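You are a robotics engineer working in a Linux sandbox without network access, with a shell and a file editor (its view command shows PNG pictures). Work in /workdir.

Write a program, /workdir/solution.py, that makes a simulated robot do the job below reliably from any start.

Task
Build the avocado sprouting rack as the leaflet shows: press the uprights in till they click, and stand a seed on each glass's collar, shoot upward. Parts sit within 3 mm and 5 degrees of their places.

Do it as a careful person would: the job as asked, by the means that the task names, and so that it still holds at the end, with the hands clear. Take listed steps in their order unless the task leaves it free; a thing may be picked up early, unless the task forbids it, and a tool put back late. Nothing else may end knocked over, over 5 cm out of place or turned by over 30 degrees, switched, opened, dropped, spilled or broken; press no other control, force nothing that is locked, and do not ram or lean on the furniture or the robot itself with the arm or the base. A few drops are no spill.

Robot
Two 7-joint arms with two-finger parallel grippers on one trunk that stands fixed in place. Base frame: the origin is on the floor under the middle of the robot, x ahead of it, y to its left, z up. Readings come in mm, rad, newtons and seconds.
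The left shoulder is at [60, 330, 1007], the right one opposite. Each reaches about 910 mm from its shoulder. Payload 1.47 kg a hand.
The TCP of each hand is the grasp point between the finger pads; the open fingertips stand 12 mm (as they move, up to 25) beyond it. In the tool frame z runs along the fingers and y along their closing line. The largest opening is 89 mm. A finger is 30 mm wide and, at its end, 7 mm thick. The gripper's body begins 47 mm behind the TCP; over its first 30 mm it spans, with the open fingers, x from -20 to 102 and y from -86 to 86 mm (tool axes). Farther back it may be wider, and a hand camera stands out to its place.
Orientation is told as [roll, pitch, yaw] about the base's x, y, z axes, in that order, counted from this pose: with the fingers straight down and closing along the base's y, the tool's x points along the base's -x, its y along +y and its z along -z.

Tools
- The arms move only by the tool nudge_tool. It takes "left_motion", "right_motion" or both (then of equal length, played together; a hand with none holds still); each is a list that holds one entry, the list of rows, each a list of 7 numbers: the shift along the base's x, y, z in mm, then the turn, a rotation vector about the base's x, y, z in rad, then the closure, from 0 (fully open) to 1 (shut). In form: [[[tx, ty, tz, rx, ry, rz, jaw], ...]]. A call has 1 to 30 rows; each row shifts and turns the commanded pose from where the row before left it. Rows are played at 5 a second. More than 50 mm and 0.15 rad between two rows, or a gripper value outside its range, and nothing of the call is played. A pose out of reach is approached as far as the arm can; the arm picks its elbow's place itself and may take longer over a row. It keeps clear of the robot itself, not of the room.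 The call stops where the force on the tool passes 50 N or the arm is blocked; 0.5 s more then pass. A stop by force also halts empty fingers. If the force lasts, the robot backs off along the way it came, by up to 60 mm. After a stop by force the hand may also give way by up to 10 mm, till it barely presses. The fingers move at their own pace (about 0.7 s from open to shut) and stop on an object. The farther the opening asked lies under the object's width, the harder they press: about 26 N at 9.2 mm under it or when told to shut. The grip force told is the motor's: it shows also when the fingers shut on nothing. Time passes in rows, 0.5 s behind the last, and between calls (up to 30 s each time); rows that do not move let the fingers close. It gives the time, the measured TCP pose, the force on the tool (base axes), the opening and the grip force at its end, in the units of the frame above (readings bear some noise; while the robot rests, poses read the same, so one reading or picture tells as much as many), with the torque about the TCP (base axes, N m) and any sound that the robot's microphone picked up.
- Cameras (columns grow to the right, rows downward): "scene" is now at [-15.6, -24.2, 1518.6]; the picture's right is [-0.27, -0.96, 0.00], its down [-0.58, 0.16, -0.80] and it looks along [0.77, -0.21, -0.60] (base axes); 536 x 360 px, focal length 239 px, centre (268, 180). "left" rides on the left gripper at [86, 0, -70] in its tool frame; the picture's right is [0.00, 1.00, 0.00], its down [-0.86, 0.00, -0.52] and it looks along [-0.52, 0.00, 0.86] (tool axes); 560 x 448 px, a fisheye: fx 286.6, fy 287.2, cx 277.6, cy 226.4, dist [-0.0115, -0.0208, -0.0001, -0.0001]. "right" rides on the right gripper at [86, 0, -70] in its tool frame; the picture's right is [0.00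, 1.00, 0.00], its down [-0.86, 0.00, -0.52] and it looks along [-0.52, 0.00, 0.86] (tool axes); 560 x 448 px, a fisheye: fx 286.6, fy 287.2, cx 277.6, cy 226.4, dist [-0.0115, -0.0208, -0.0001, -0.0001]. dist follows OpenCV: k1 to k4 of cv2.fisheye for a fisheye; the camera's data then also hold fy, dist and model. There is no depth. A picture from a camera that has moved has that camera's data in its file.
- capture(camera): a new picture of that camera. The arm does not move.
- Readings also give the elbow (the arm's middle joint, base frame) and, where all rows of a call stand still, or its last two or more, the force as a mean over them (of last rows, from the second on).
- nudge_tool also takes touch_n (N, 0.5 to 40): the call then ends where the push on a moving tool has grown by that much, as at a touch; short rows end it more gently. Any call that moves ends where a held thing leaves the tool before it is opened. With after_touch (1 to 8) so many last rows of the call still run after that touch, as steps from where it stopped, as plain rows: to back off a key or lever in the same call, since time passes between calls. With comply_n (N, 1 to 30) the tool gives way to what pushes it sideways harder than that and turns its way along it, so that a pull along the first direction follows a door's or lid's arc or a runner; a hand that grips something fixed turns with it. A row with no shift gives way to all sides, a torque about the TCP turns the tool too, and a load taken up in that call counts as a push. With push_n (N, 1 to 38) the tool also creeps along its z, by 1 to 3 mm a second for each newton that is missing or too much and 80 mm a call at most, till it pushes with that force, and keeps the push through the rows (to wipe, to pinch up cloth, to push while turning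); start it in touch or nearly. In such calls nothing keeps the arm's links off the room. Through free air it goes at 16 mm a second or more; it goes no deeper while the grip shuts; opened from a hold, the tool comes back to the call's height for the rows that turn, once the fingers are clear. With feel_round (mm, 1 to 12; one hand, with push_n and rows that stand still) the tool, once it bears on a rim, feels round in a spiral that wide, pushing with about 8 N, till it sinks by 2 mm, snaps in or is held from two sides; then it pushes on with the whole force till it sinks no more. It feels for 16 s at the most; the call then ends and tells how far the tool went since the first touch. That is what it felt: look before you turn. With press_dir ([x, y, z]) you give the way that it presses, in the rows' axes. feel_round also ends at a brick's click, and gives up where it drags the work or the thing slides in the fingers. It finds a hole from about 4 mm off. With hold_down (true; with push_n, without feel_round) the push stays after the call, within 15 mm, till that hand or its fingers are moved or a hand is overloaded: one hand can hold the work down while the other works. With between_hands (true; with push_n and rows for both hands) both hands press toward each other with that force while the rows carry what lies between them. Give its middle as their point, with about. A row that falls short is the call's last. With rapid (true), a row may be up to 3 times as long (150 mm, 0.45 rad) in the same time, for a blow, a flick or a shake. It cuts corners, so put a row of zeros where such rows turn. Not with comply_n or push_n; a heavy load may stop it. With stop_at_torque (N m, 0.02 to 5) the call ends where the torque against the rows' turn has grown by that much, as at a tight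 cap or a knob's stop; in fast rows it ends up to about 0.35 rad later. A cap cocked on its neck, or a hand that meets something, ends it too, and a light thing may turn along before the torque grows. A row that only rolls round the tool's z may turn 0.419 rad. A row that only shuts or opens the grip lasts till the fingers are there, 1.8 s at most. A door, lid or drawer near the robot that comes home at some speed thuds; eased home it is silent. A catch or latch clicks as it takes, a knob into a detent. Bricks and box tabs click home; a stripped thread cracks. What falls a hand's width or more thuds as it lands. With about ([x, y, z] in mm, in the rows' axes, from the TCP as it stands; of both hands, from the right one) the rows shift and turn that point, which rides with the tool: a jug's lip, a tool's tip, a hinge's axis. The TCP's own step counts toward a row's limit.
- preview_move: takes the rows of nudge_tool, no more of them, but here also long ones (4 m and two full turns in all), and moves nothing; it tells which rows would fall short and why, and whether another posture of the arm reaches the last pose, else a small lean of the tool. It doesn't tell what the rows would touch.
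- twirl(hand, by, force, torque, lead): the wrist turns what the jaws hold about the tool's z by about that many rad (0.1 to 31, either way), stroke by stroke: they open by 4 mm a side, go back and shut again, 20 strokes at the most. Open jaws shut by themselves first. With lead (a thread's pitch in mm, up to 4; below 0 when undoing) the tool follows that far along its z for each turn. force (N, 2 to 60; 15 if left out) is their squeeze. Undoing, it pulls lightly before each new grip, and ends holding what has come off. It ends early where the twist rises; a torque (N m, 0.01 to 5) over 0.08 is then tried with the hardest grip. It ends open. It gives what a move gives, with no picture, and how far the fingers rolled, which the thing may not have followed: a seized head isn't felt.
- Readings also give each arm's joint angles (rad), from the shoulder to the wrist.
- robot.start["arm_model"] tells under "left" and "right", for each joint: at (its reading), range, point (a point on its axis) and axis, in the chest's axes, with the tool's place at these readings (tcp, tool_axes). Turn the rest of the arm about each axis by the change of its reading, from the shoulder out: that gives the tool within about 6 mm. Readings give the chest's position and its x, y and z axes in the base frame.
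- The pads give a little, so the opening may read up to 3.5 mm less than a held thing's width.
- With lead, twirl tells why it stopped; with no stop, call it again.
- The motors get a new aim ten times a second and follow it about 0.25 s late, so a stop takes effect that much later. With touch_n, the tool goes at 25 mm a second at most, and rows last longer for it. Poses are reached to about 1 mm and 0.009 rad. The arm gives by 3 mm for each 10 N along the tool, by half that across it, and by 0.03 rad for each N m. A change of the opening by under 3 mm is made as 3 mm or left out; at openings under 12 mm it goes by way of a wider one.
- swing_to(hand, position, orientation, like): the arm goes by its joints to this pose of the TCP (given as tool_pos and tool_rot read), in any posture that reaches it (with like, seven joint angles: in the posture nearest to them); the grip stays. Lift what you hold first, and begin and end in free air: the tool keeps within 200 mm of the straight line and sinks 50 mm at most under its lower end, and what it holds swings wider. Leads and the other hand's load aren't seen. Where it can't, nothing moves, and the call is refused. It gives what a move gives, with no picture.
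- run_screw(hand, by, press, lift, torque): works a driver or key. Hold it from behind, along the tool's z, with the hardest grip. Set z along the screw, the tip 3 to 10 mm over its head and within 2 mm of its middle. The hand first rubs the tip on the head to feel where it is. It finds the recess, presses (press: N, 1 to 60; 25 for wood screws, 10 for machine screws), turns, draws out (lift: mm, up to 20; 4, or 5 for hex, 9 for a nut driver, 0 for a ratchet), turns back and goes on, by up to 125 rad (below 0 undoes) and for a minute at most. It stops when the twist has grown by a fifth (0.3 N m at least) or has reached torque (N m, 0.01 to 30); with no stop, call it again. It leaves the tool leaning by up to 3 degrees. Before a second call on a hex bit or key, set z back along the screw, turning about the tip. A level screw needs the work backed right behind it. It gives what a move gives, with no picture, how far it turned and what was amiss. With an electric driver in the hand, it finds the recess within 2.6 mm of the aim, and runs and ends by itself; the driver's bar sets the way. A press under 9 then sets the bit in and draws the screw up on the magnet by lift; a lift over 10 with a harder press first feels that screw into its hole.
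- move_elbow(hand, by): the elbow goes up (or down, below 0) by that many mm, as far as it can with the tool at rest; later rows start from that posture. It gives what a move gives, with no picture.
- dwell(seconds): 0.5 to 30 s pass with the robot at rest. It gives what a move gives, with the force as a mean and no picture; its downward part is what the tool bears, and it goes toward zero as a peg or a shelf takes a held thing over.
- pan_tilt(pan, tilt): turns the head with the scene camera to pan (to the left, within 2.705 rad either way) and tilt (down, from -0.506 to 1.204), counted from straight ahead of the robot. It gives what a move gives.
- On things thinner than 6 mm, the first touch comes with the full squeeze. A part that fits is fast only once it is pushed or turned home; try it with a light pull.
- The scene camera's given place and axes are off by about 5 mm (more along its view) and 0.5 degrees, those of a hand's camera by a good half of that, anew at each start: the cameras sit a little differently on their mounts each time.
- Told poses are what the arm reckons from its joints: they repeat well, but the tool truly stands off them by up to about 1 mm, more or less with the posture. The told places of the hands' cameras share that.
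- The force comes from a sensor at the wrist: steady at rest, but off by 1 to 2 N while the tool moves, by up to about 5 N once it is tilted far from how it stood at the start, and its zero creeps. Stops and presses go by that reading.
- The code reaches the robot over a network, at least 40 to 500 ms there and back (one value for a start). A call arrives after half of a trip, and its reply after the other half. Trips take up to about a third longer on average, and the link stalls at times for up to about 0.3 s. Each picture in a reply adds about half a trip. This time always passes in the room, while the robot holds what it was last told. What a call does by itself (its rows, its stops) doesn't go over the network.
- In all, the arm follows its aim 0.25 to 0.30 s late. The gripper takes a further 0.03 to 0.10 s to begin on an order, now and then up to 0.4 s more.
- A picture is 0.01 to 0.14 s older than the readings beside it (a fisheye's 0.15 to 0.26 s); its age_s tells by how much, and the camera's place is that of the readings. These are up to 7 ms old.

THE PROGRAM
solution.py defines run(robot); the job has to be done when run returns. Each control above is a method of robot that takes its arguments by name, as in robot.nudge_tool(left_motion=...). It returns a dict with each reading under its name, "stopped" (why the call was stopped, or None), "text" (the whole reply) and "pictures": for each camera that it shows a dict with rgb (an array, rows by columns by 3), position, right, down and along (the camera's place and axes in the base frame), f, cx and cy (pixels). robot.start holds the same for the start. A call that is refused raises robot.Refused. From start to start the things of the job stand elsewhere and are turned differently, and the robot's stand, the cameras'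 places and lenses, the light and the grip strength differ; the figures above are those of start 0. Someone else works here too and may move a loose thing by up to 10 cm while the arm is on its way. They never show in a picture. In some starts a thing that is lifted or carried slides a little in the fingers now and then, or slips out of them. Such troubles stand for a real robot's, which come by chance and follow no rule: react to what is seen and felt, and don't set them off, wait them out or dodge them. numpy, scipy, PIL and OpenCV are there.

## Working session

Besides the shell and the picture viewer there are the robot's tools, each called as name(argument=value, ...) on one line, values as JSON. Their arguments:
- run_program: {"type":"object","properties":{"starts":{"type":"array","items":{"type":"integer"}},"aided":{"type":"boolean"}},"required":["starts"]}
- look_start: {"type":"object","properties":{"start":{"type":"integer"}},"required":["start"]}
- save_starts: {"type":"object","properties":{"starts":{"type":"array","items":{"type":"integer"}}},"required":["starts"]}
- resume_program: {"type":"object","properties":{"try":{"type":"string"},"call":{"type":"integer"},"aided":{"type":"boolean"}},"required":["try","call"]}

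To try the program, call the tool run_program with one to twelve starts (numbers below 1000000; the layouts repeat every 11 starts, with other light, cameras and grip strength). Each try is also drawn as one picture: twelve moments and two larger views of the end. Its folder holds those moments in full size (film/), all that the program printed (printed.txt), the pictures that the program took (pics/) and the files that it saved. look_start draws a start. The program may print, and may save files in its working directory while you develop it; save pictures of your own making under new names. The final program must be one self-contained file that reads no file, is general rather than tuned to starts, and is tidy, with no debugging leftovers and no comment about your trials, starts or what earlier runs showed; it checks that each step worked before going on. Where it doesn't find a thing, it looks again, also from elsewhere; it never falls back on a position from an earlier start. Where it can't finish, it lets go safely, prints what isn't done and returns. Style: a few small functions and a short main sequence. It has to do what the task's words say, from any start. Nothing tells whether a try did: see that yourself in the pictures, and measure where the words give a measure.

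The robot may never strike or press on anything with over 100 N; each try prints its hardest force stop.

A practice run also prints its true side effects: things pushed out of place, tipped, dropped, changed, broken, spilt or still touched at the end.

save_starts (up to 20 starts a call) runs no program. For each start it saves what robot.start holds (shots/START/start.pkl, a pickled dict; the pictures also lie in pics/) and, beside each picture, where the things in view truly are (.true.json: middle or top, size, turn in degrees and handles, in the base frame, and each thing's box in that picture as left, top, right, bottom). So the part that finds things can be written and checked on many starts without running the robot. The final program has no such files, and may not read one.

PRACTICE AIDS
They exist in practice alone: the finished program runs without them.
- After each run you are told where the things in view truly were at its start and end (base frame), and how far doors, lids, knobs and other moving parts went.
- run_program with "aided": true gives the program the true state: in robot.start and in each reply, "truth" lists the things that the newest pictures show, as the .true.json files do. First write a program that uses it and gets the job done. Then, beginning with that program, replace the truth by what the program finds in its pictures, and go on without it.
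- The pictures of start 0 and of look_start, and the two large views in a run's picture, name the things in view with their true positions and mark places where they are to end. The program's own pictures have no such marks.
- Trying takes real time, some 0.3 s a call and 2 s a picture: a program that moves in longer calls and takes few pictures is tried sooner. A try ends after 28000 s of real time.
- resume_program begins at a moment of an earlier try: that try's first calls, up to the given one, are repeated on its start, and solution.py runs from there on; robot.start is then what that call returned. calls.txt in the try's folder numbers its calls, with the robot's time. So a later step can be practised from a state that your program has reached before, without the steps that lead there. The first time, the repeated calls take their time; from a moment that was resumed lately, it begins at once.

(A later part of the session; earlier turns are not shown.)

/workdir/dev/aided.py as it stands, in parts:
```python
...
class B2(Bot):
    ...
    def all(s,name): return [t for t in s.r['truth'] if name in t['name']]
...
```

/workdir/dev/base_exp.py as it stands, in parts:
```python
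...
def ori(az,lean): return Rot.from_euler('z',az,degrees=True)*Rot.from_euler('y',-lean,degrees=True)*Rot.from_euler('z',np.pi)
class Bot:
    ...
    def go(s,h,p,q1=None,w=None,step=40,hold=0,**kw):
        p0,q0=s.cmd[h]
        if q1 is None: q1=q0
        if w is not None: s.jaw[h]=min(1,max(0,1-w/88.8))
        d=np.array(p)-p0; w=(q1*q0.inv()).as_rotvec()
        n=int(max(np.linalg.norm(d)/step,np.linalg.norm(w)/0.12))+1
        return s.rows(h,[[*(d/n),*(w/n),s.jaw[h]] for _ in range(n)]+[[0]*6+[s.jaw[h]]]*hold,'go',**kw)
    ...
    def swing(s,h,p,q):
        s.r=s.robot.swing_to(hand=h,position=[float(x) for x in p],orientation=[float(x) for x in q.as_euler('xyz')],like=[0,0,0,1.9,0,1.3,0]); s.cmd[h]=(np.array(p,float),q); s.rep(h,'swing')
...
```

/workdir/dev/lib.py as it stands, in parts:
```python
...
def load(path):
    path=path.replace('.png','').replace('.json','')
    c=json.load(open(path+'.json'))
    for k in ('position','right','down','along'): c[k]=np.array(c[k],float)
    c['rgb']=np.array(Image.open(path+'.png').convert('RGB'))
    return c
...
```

View /workdir/pics/a.png

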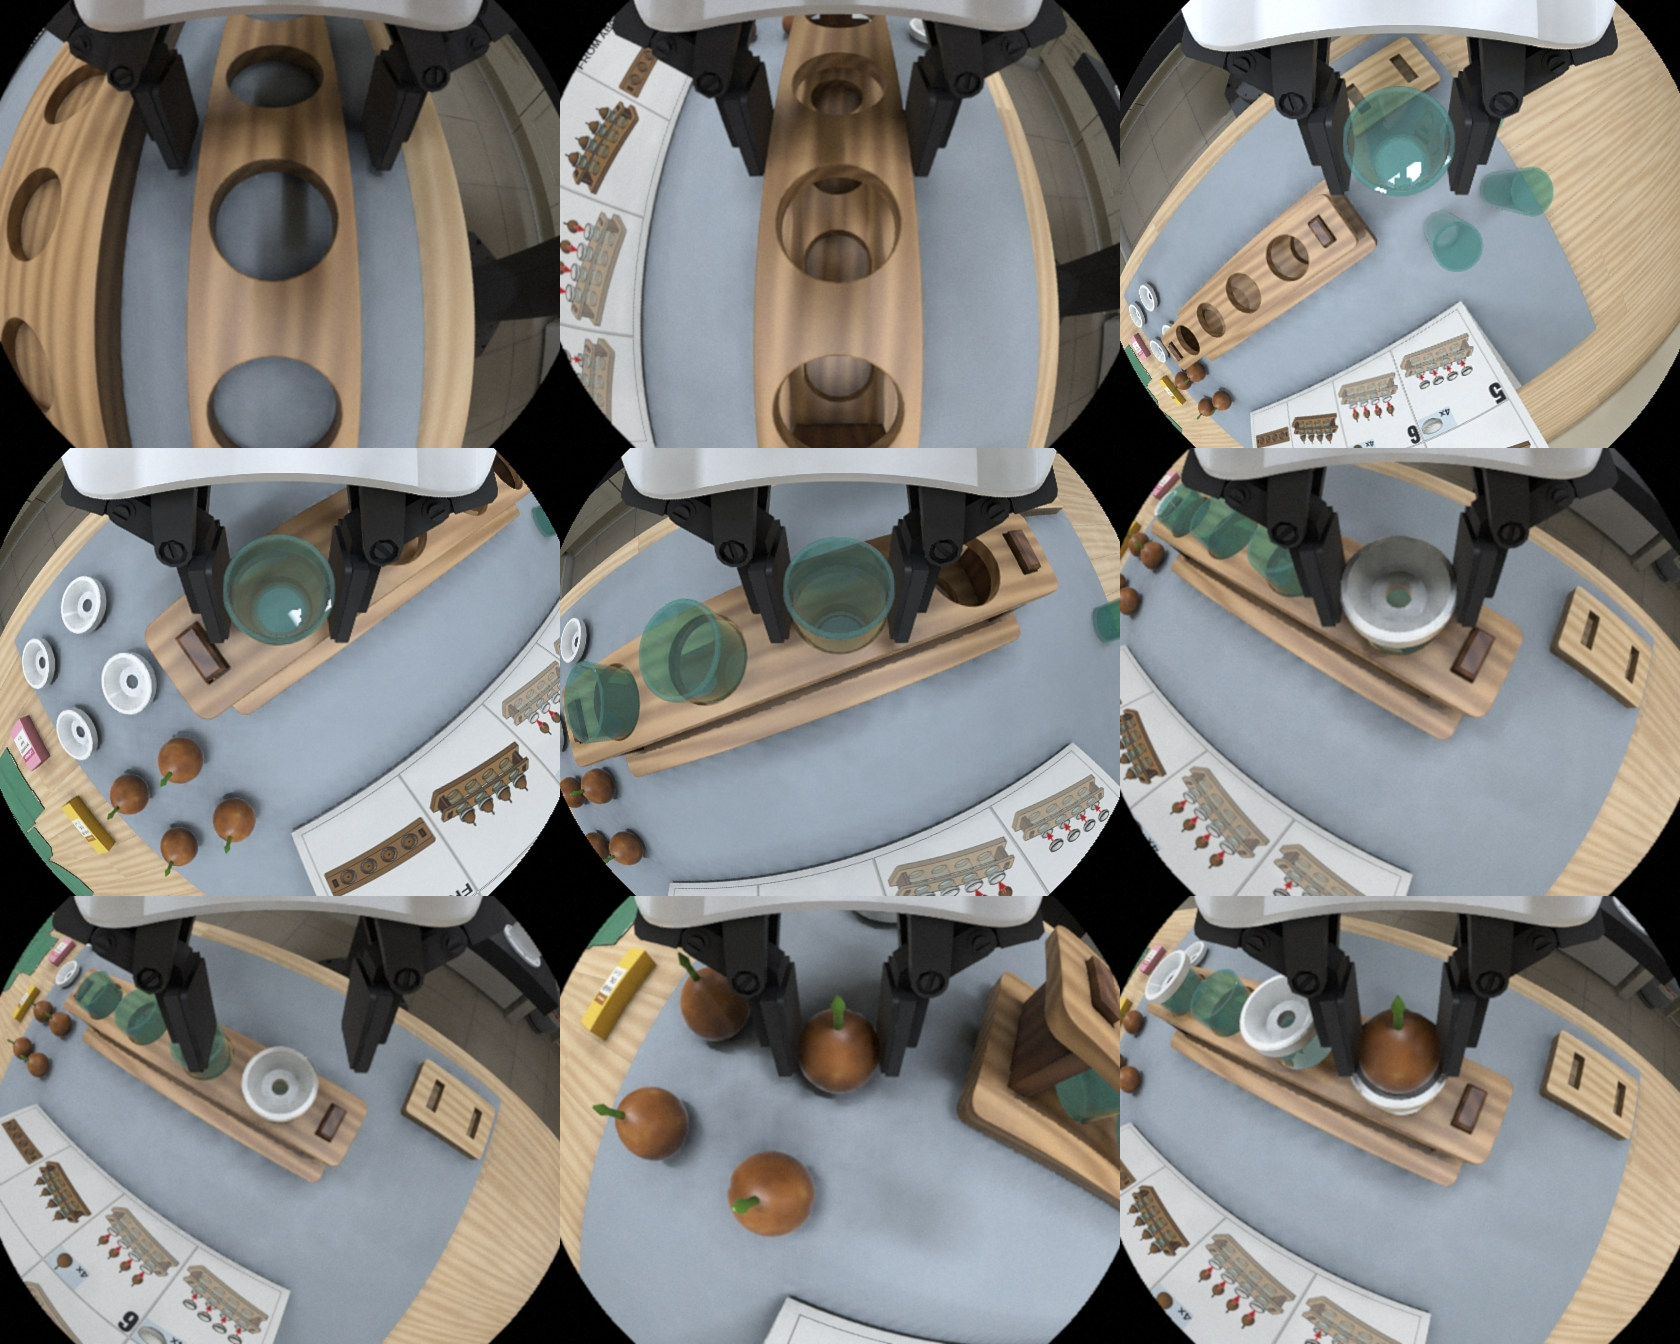

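```bash
cd /workdir; python3 -c "
import json
d=json.load(open('shots/0/pics/000_scene.true.json'))
print(d.keys())
for k,v in d.items():
    if isinstance(v,list):
        seen=set()
        for t in v:
            if t['name'] not in seen: print(t); seen.add(t['name'])
"; cat runs/003_start0/pics/027_right.json; ls runs/003_start0/pics | head -12; cat dev/kin.py
```

```text
dict_keys(['time_s', 'things'])
{'name': 'rack base', 'centre': [702.0, -64.0, 764.0], 'size': [344.0, 96.0, 20.0], 'yaw': -90.0, 'tilt': 0, 'foot_top_z': [754.0, 774.0], 'box': [188, 205, 271, 241]}
{'name': 'sprouting glass', 'centre': [695.0, 176.0, 806.0], 'size': [42.0, 42.0, 104.0], 'yaw': -90.0, 'tilt': 0, 'foot_top_z': [754.0, 858.0], 'box': [165, 225, 177, 240]}
{'name': 'rack rail', 'centre': [592.0, -65.0, 760.0], 'size': [344.0, 58.0, 12.0], 'yaw': -90.0, 'tilt': 0, 'foot_top_z': [754.0, 766.0], 'box': [189, 227, 278, 260]}
{'name': 'seed collar', 'centre': [594.0, -300.0, 763.0], 'size': [49.0, 49.0, 19.0], 'yaw': -90.0, 'tilt': 0, 'foot_top_z': [754.0, 773.0], 'box': [285, 223, 297, 234]}
{'name': 'sprouted seed', 'centre': [750.0, -299.0, 785.0], 'size': [37.0, 36.0, 62.0], 'yaw': -90.0, 'tilt': 0, 'foot_top_z': [754.0, 816.0], 'box': [275, 196, 283, 207]}
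{'name': 'rack upright', 'centre': [598.0, 247.0, 800.0], 'size': [12.0, 56.0, 81.0], 'yaw': -90.0, 'tilt': 0, 'foot_top_z': [760.0, 841.0], 'box': [140, 243, 151, 265]}
{"position": [679.0, -66.1, 1004.0], "right": [-0.0049, -1.0, -0.0011], "down": [-0.9998, 0.0049, 0.0189], "along": [-0.0189, 0.0012, -0.9998], "f": 286.6, "cx": 277.6, "cy": 226.4, "fy": 287.2, "dist": [-0.0115, -0.0208, -0.0001, -0.0001], "model": "fisheye", "age_s": 0.186}000_left.json
000_left.png
000_right.json
000_right.png
000_scene.json
000_scene.png
007_right.json
007_right.png
012_right.json
012_right.png
017_right.json
017_right.png
import numpy as np, pickle
from scipy.spatial.transform import Rotation as Rot
from scipy.optimize import least_squares
S=pickle.load(open('/workdir/shots/0/start.pkl','rb'))
R0=np.diag([-1.,1,-1])
def fk(h,q):
    m=S['arm_model'][h]; R=np.eye(3); t=np.zeros(3); pts=[]
    for a,p,at,qq in zip(m['axis'],m['point'],m['at'],q):
        a=np.array(a)/np.linalg.norm(a); p=np.array(p)
        pts.append(R@p+t+[0,0,1007])
        Q=Rot.from_rotvec(a*(qq-at)).as_matrix()
        t=t+R@(p-Q@p); R=R@Q
    return R@np.array(m['tcp'])+t+[0,0,1007], R@np.array(m['tool_axes']).T, pts
def tool(az,lean):
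    return (Rot.from_euler('z',az)*Rot.from_euler('y',-lean)*Rot.from_euler('z',np.pi)).as_matrix()@R0
def wristdist(h,p,R):
    sh=np.array([60,330 if h=='left' else -330,1007.])
    c=np.array(p)-246.8*R[:,2]; d=c-sh; ax=d@R[:,2]; rad=np.linalg.norm(d-ax*R[:,2])
    return np.hypot(ax,rad-76)
if __name__=='__main__':
    m=S['arm_model']['left']; P=np.array(m['point']); print([np.linalg.norm(P[i+1]-P[i]) for i in range(6)], np.linalg.norm(P[3]-P[0]))
    for name,h,p in [('slotR','left',(715,-228,830)),('slotR','right',(715,-228,830)),('slotL','left',(705,72,830)),('up','right',(594,242,830)),('up2','right',(594,306,830)),('hole4','left',(714,-183,860)),('hole3','left',(711,-113,860)),('hole1','right',(695,98,880)),('farglass','left',(775,160,850)),('farseed','right',(837,-378,780)),('farseed','right',(829,-259,780)),('rail','right',(585,-6,760)),('railon','right',(695,-7,840)),('railon','left',(710,-78,840))]:
        sh=np.array([60,330 if h=='left' else -330]); az=np.arctan2(p[1]-sh[1],p[0]-sh[0])
        print(name,h,'az %.0f'%np.degrees(az),'radial',[int(wristdist(h,p,tool(az,np.radians(l)))) for l in (0,10,20,30,40,50,60)],'az0',[int(wristdist(h,p,tool(0,np.radians(l)))) for l in (0,10,20,30,40,50,60)],'az90',[int(wristdist(h,p,tool(np.sign(az)*np.pi/2,np.radians(l)))) for l in (0,10,20,30,40,50,60)])
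```

```bash
cd /workdir; cat > dev/vision.py <<'E'
import cv2
import numpy as np
from scipy.spatial.transform import Rotation

def frame(position=(0, 0, 0), turn=(0, 0, 0)):
    pose = np.eye(4)
    pose[:3, :3] = Rotation.from_rotvec(turn).as_matrix()
    pose[:3, 3] = position
    return pose

def level(position, yaw=0.0):
    return frame(position, (0, 0, np.radians(yaw)))

def carry(pose, points):
    return np.asarray(points, float) @ pose[:3, :3].T + pose[:3, 3]

def unit(v):
    return v / np.linalg.norm(v, axis=-1, keepdims=True)

def box(xs, ys, zs):
    return np.array([(x, y, z) for x in xs for y in ys for z in zs], float)

def ring(radius, z, y=0.0):
    a = np.linspace(0, 2 * np.pi, 48, endpoint=False)
    return np.c_[radius * np.cos(a), y + radius * np.sin(a), np.full(48, z)]

def project(pic, points):
    d = np.asarray(points, float) - pic['position']
    x, y, z = d @ pic['right'], d @ pic['down'], d @ pic['along']
    r = np.hypot(x, y) + 1e-9
    if 'dist' in pic:
        t = np.arctan2(r, z)
        spread = t * np.polyval([*pic['dist'][::-1], 1], t * t) / r
    else:
        spread = 1 / z
    return np.stack([pic['cx'] + pic['f'] * x * spread, pic['cy'] + pic.get('fy', pic['f']) * y * spread], -1)

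def colours(pic, points):
    uv = project(pic, points).astype(np.float32)
    return cv2.remap(pic['rgb'], uv[..., 0], uv[..., 1], cv2.INTER_LINEAR)

def silhouette(points, eye):
    rays = points - eye
    axis = unit(unit(rays).mean(0))
    u = unit(np.cross(axis, (0.6, 0.8, 0.01)))
    flat = rays @ np.c_[u, np.cross(axis, u)] / (rays @ axis)[:, None]
    a = points[cv2.convexHull(flat.astype(np.float32), returnPoints=False)[:, 0]]
    b = np.roll(a, -1, 0)
    out = unit(np.cross(a - eye, b - eye))
    return a, b, out * -np.sign(out @ axis)[:, None]

def covered(points, body, eye, margin):
    return ((points - eye) @ silhouette(body, eye)[2].T < margin).all(1)

def outline_samples(pic, model, pose):
    eye = np.array(pic['position'])
    found = []
    for o in model:
        a, b, out = silhouette(carry(pose, o['points']), eye)
        length = np.linalg.norm(b - a, axis=1)
        edge = np.repeat(np.arange(len(a)), np.round(length / 2.5).astype(int))
        share = (np.arange(len(edge)) - np.searchsorted(edge, edge) + 0.5) / np.bincount(edge)[edge]
        x = a[edge] + (b - a)[edge] * share[:, None]
        keep = np.ones(len(x), bool)
        for other in model:
            if other is not o and other.get('solid') and o.get('solid'):
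                keep &= ~covered(x, carry(pose, other['points']), eye, 0.3)
        found.append(np.c_[x, out[edge], np.tile(o['rise'], (len(x), 1))][keep])
    found = np.vstack(found)
    uv = project(pic, found[:, :3])
    keep = (np.hypot(uv[:, 0] - pic['cx'], uv[:, 1] - pic['cy']) < 280) & (uv[:, 1] > 8) & (uv[:, 1] < 392)
    for body in pic.get('blockers', ()):
        keep &= ~covered(found[:, :3], body, eye, 1.5)
    return found[keep, :3], found[keep, 3:6], found[keep, 6:]

def edge_offsets(pic, x, out, rise, reach):
    pixel = np.linalg.norm(x - pic['position'], axis=1) / pic['f']
    steps = np.arange(-reach - 1.5, reach + 1.6, 0.5)
    along = np.cross(out, unit(x - pic['position']))
    line = x[:, None] + (out * pixel[:, None])[:, None] * steps[:, None]
    rgb = sum(colours(pic, line + (along * pixel[:, None] * s)[:, None]) for s in (-1.5, 0, 1.5)) / 3
    value = (rgb * rise[:, None]).sum(-1)
    slope = (value[:, 4:] - value[:, :-4]) / (rgb.mean(-1)[:, 4:] + rgb.mean(-1)[:, :-4] + 40)
    steps = steps[2:-2]
    best = 1 + (slope * (1 - 0.5 * (steps / (reach + 1)) ** 2))[:, 1:-1].argmax(1)
    before, peak, after = (slope[np.arange(len(x)), best + k] for k in (-1, 0, 1))
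    shift = np.clip(0.25 * (after - before) / np.maximum(2 * peak - before - after, 1e-6), -0.5, 0.5)
    return steps[best] + shift, peak, pixel

def fit(pics, model, guess, slack, reaches=(10, 7, 5, 3, 2, 2), dbg=None):
    slack = np.r_[slack[:3], np.radians(slack[3:])]
    change = np.zeros(6)
    for reach in reaches:
        pose = guess @ frame(change[:3], change[3:])
        rows, offsets, peaks = [], [], []
        for pic in pics:
            x, out, rise = outline_samples(pic, model, pose)
            if len(x):
                offset, peak, pixel = edge_offsets(pic, x, out, rise, reach)
                axes = guess[:3, :3]
                rows.append(np.c_[out @ axes, np.cross(x - pose[:3, 3], out) @ axes] / pixel[:, None])
                offsets.append(offset); peaks.append(peak)
                if dbg is not None: dbg[id(pic)] = (x, x + out * (offset * pixel)[:, None], peak)
        if not rows:
            return guess, 0.0
        rows, offsets, peaks = np.vstack(rows), np.concatenate(offsets), np.concatenate(peaks)
        step = np.zeros(6)
        for scale in (reach, reach / 2, reach / 4):
            miss = offsets - rows @ step
            weight = np.clip(peaks / 0.06, 0, 1) ** 2 / (1 + (miss / scale) ** 2) ** 2
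            step = np.linalg.solve(rows.T * weight @ rows + np.diag(slack ** -2.0), rows.T * weight @ offsets - change / slack ** 2)
        change += step
    return guess @ frame(change[:3], change[3:]), float(np.mean((np.abs(miss) < 1) & (peaks > 0.02)))

RED = np.array([1., 0, 0]); GREY = np.ones(3) / 3
def board(width, top, hole, slot):
    m = [dict(points=box((-width / 2, width / 2), (-172, 172), (top,)), rise=-RED)]
    m += [dict(points=ring(hole / 2, top, y), rise=RED) for y in (-105, -35, 35, 105)]
    m += [dict(points=box((-slot[0] / 2, slot[0] / 2), (y - slot[1] / 2, y + slot[1] / 2), (top,)), rise=RED) for y in (-150, 150)]
    return m
BASE = board(96, 20, 44, (36.5, 12.5))
RAIL = board(58, 12, 45, (28, 13.5))
UPRIGHT = [dict(points=box((-w, w), (-6, 6), z), rise=RED, solid=True) for w, z in ((18, (0, 12)), (28, (12, 62)), (13, (62, 81)))]
GLASS = [dict(points=np.r_[ring(21, 0), ring(21, 104)], rise=np.array([1., -0.5, 0]))]
COLLAR = [dict(points=ring(24.5, 19), rise=-RED), dict(points=ring(6, 6), rise=RED)]
SEED = [dict(points=np.vstack([ring(r, z) for r, z in ((8, 1), (14, 7), (17, 13), (18, 19), (17, 26), (14, 34), (9, 41))]), rise=np.array([-0.3, 0, 1.]))]
E
cat > dev/vt.py <<'E'
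import sys; sys.path.insert(0,'/workdir/dev')
from vision import *
import json
from PIL import Image
np.set_printoptions(suppress=True,linewidth=200,precision=2)
def load(path):
    path=path.replace('.png','').replace('.json','')
    c=json.load(open(path+'.json'))
    for k in ('position','right','down','along'): c[k]=np.array(c[k],float)
    c['rgb']=np.array(Image.open(path+'.png').convert('RGB')).astype(np.float32)
    return c
def desc(T): return f"{np.round(T[:3,3],1)} {np.round(np.degrees(Rotation.from_matrix(T[:3,:3]).as_rotvec()),2)}"
def overlay(pic,items,s=2,crop=None):
    im=cv2.resize(np.clip(pic['rgb'],0,255).astype(np.uint8),None,fx=s,fy=s,interpolation=cv2.INTER_CUBIC)
    for x,e,peak in items:
        for a,b,p in zip(project(pic,x),project(pic,e),peak):
            good=np.linalg.norm(a-b)<1 and p>0.02
            cv2.circle(im,tuple(np.round((a+0.5)*s-0.5).astype(int)),1 if s>1 else 0,(0,255,0) if good else (255,0,0),-1)
    if crop is not None: im=im[crop[1]*s:crop[3]*s,crop[0]*s:crop[2]*s]
    return im[::-1,::-1]
def stack(ims,cols=1):
    w=max(i.shape[1] for i in ims);h=max(i.shape[0] for i in ims)
    W=np.zeros((h*((len(ims)+cols-1)//cols),w*cols,3),np.uint8)
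    for k,i in enumerate(ims):
        if i.ndim==2: i=np.dstack([i]*3)
        W[(k//cols)*h:(k//cols)*h+i.shape[0],(k%cols)*w:(k%cols)*w+i.shape[1]]=i
    return W
def save(im,p='/workdir/pics/a.png'): Image.fromarray(np.ascontiguousarray(im)).save(p)
E
cat > /tmp/t1.py <<'E'
import sys; sys.path.insert(0,'/workdir/dev')
from vt import *
import glob,time
ims=[]
for f in sorted(glob.glob('/workdir/runs/003_start0/pics/0[0-9][0-9]_*t.png'))[2:]:
    pic=load(f); it=[]
    print(f[-13:],pic['position'],pic['along'])
    for name,m,p in (('base',BASE,(702,-64,754)),('rail',RAIL,(592,-65,754))):
        d={}; t=time.time()
        T,q=fit([pic],m,level(p),(10,10,5,.5,.5,3),dbg=d)
        print('    ',name,desc(T),round(q,2),len(d[id(pic)][0]) if d else 0, round(time.time()-t,3))
        if d: it.append(d[id(pic)])
    if f[-13:-10] in('027','068'): ims.append(overlay(pic,it))
save(stack(ims,2))
E
python3 /tmp/t1.py
```

```text
007_right.png [ 638.8 -340.3  984.3] [-0.02  0.   -1.  ]
     base [698.8 -66.  753.6] [0.08 0.14 0.32] 0.98 389 0.02
     rail [588.3 -66.3 752.9] [-0.08 -0.16  0.21] 0.95 397 0.019
012_right.png [ 645.6 -340.5  870.2] [-0.52  0.   -0.86]
     base [702.3 -62.3 754.5] [-0.02  0.   -0.05] 1.0 2 0.008
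     rail [589.6 -66.6 756.2] [-0.07 -0.12  0.17] 0.94 154 0.011
017_right.png [ 739.  -341.2  984.5] [-0.02  0.   -1.  ]
     base [698.7 -65.6 753.4] [-0.05  0.21  0.15] 0.93 406 0.018
     rail [589.  -65.6 753.1] [ 0.15 -0.06 -0.22] 0.63 313 0.015
021_right.png [ 726.1 -340.9  971. ] [-0.52  0.   -0.86]
     base [699.5 -65.9 755.4] [0.08 0.12 0.33] 0.96 315 0.016
     rail [589.9 -67.4 755.7] [-0.18  0.25  0.27] 0.96 463 0.02
027_right.png [ 679.   -66.1 1004. ] [-0.02  0.   -1.  ]
     base [697.9 -67.2 755.6] [-0.36  0.2   0.21] 0.96 624 0.023
     rail [588.  -67.6 755.7] [-0.37 -0.2   0.29] 0.75 578 0.021
032_right.png [ 617.1  -66.1 1045.6] [-0.2   0.   -0.98]
     base [698.5 -67.4 756.1] [-0.29  0.08  0.29] 0.96 624 0.024
     rail [588.5 -68.  755.8] [-0.37 -0.28  0.34] 0.98 578 0.023
037_right.png [578.2  68.6 964.3] [ 0.01 -0.02 -1.  ]
     base [702.3 -69.1 756.1] [ 0.06 -0.44  0.23] 0.82 319 0.016
     rail [592.1 -69.7 755.4] [-0.25  0.07  0.24] 0.97 286 0.015
042_right.png [588.9  54.3 962.6] [ 0.    0.69 -0.72]
     base [706.2 -66.2 741.3] [-0.32  0.24  0.44] 0.53 92 0.01
     rail [589.8 -69.  750.9] [-0.09  0.01 -0.41] 0.76 33 0.009
/049_left.png [ 610.2  216.1 1004.3] [-0.02 -0.   -1.  ]
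     base [705.5 -64.5 756.4] [-0.1   0.08  0.5 ] 0.96 409 0.019
     rail [595.4 -66.6 755.8] [-0.59 -0.05  0.58] 0.98 427 0.019
/054_left.png [607.4 215.4 968.9] [-0.52  0.   -0.85]
     base [707.1 -64.2 754.4] [-0.    0.01  0.7 ] 0.93 30 0.009
     rail [596.8 -66.7 753.4] [-0.55 -0.04  0.68] 0.97 262 0.014
/059_left.png [ 740.   216.3 1033.7] [-0.02 -0.01 -1.  ]
     base [705.7 -66.5 757.3] [-0.47 -0.01  0.51] 0.93 510 0.022
     rail [595.9 -66.9 758. ] [-0.23 -0.09  0.47] 0.69 471 0.019
/064_left.png [ 699.9   59.4 1003.4] [-0.02  0.   -1.  ]
     base [705.9 -64.3 756.4] [-0.32  0.05  0.61] 0.96 624 0.024
     rail [595.9 -65.4 756.7] [-0.31  0.07  0.64] 0.83 578 0.022
/068_left.png [ 687.4 -115.1 1006.8] [ 0.06 -0.03 -1.  ]
     base [704.2 -65.4 755.4] [0.18 0.25 0.58] 0.82 624 0.023
     rail [594.4 -66.2 756.1] [-0.04 -0.04  0.58] 0.84 392 0.017
```

View /workdir/pics/a.png

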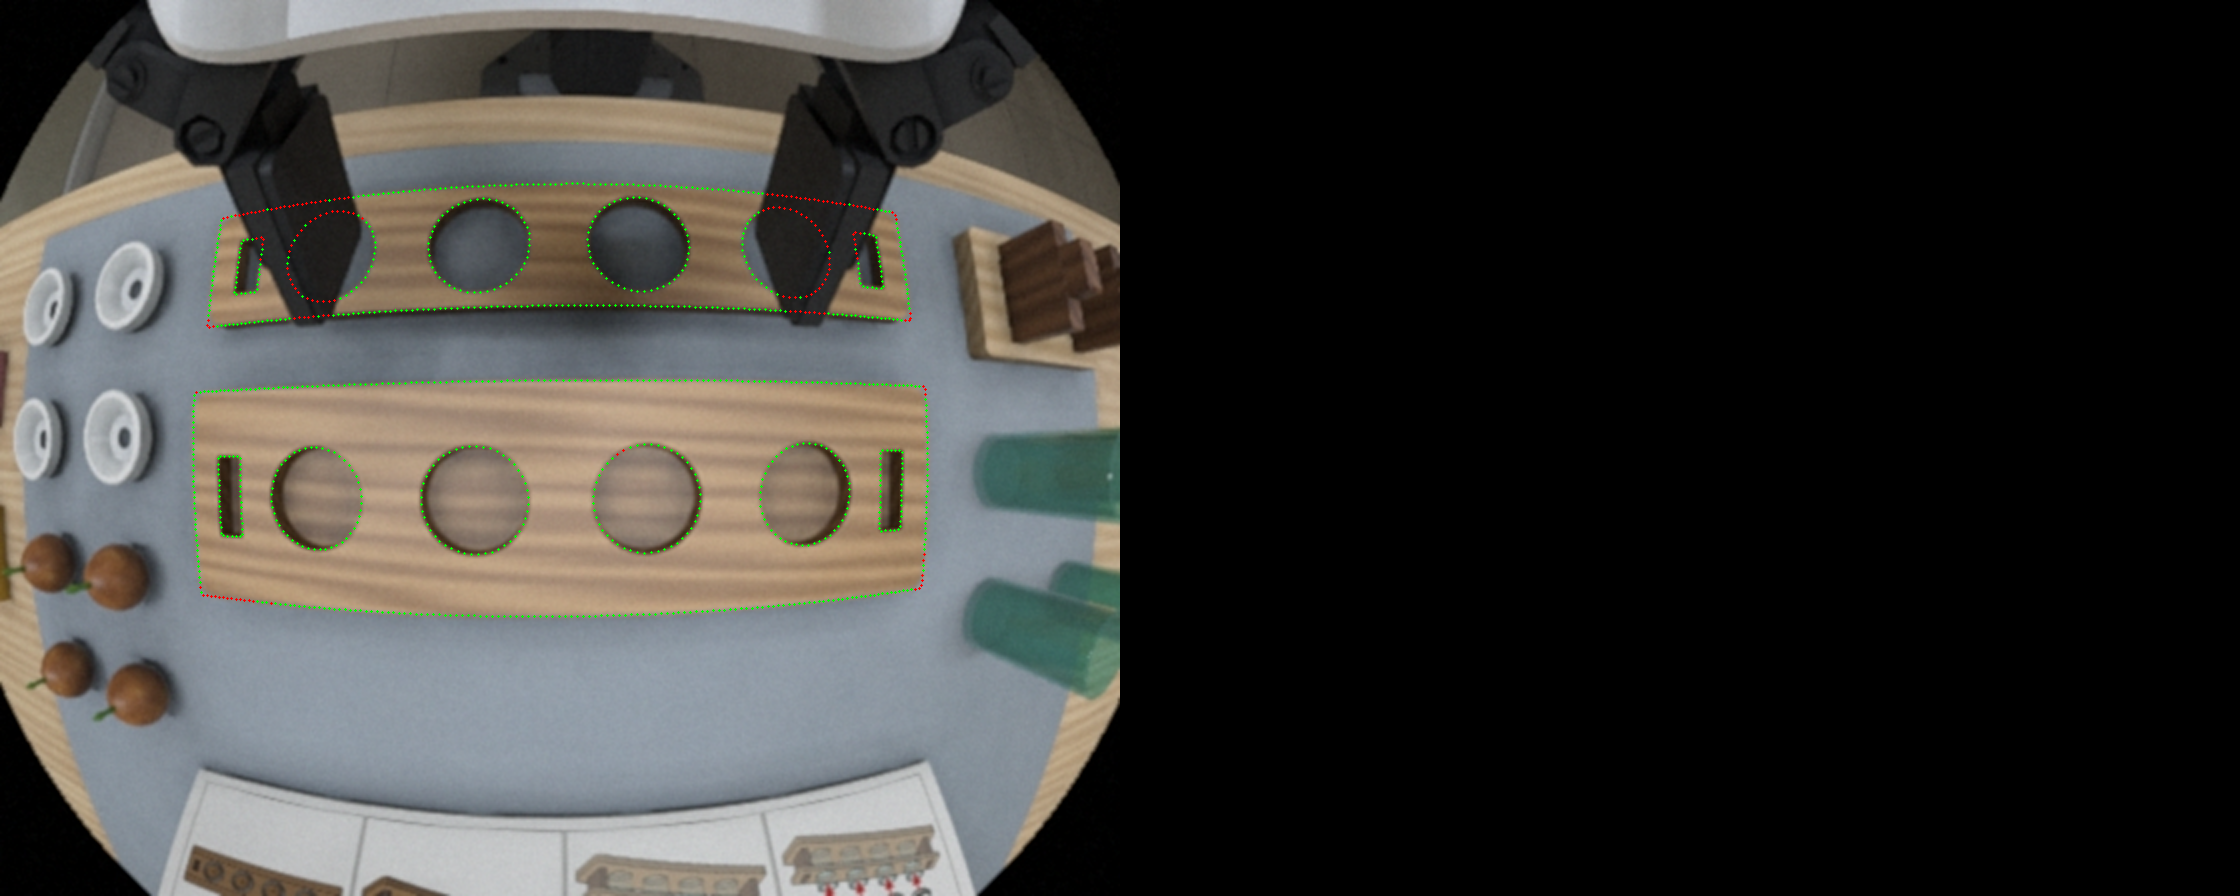

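```bash
cd /workdir; cat dev/base_exp.py > solution.py; cat >> solution.py <<'E'
class B2(Bot):
    def rep(s,h,tag):
        if s.r['stopped']: print(tag,h,s.r['stopped'])
def run(robot):
    b=B2(robot); data=[]
    def shot(h,tag):
        p=dict(b.pic(h)); p['hand']=h; p['tag']=tag; p['truth']=b.truth
        if h!='scene': p['tcp']=b.r[h+'_tool_pos']; p['rot']=b.r[h+'_tool_rot']; p['width']=b.r[h+'_gripper_width']
        data.append(p)
    b.swing('left',[400,450,1030],ori(0,0)); b.swing('right',[400,-450,1030],ori(0,0))
    robot.pan_tilt(pan=0,tilt=0.8); shot('scene','scene')
    base=[t for t in b.truth if 'base' in t['name']][0]['centre']
    for h,sg in (('left',1),('right',-1)):
        def at(dx,dy,z,az,lean,w,tag):
            b.go(h,[base[0]+dx,base[1]+sg*dy,z],ori(az,lean),w=w,hold=3); shot(h,tag)
        at(-60,270,1010,0,31,88.8,'survey')
        at(-20,80,930,0,31,88.8,'top88')
        at(-20,80,930,0,31,45,'top45')
        at(-20,80,930,0,31,14,'top14')
        at(-10,40,900,-35*sg,20,62,'az')
        at(0,150,860,0,18,35,'slot')
        at(0,150,950,0,18,35,'slothigh')
        at(-40,280,920,0,25,60,'parts')
        b.go(h,[400,450*sg,1030],ori(0,0))
    pickle.dump(data,open('data.pkl','wb'))
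E
```

```text
(no output)
```

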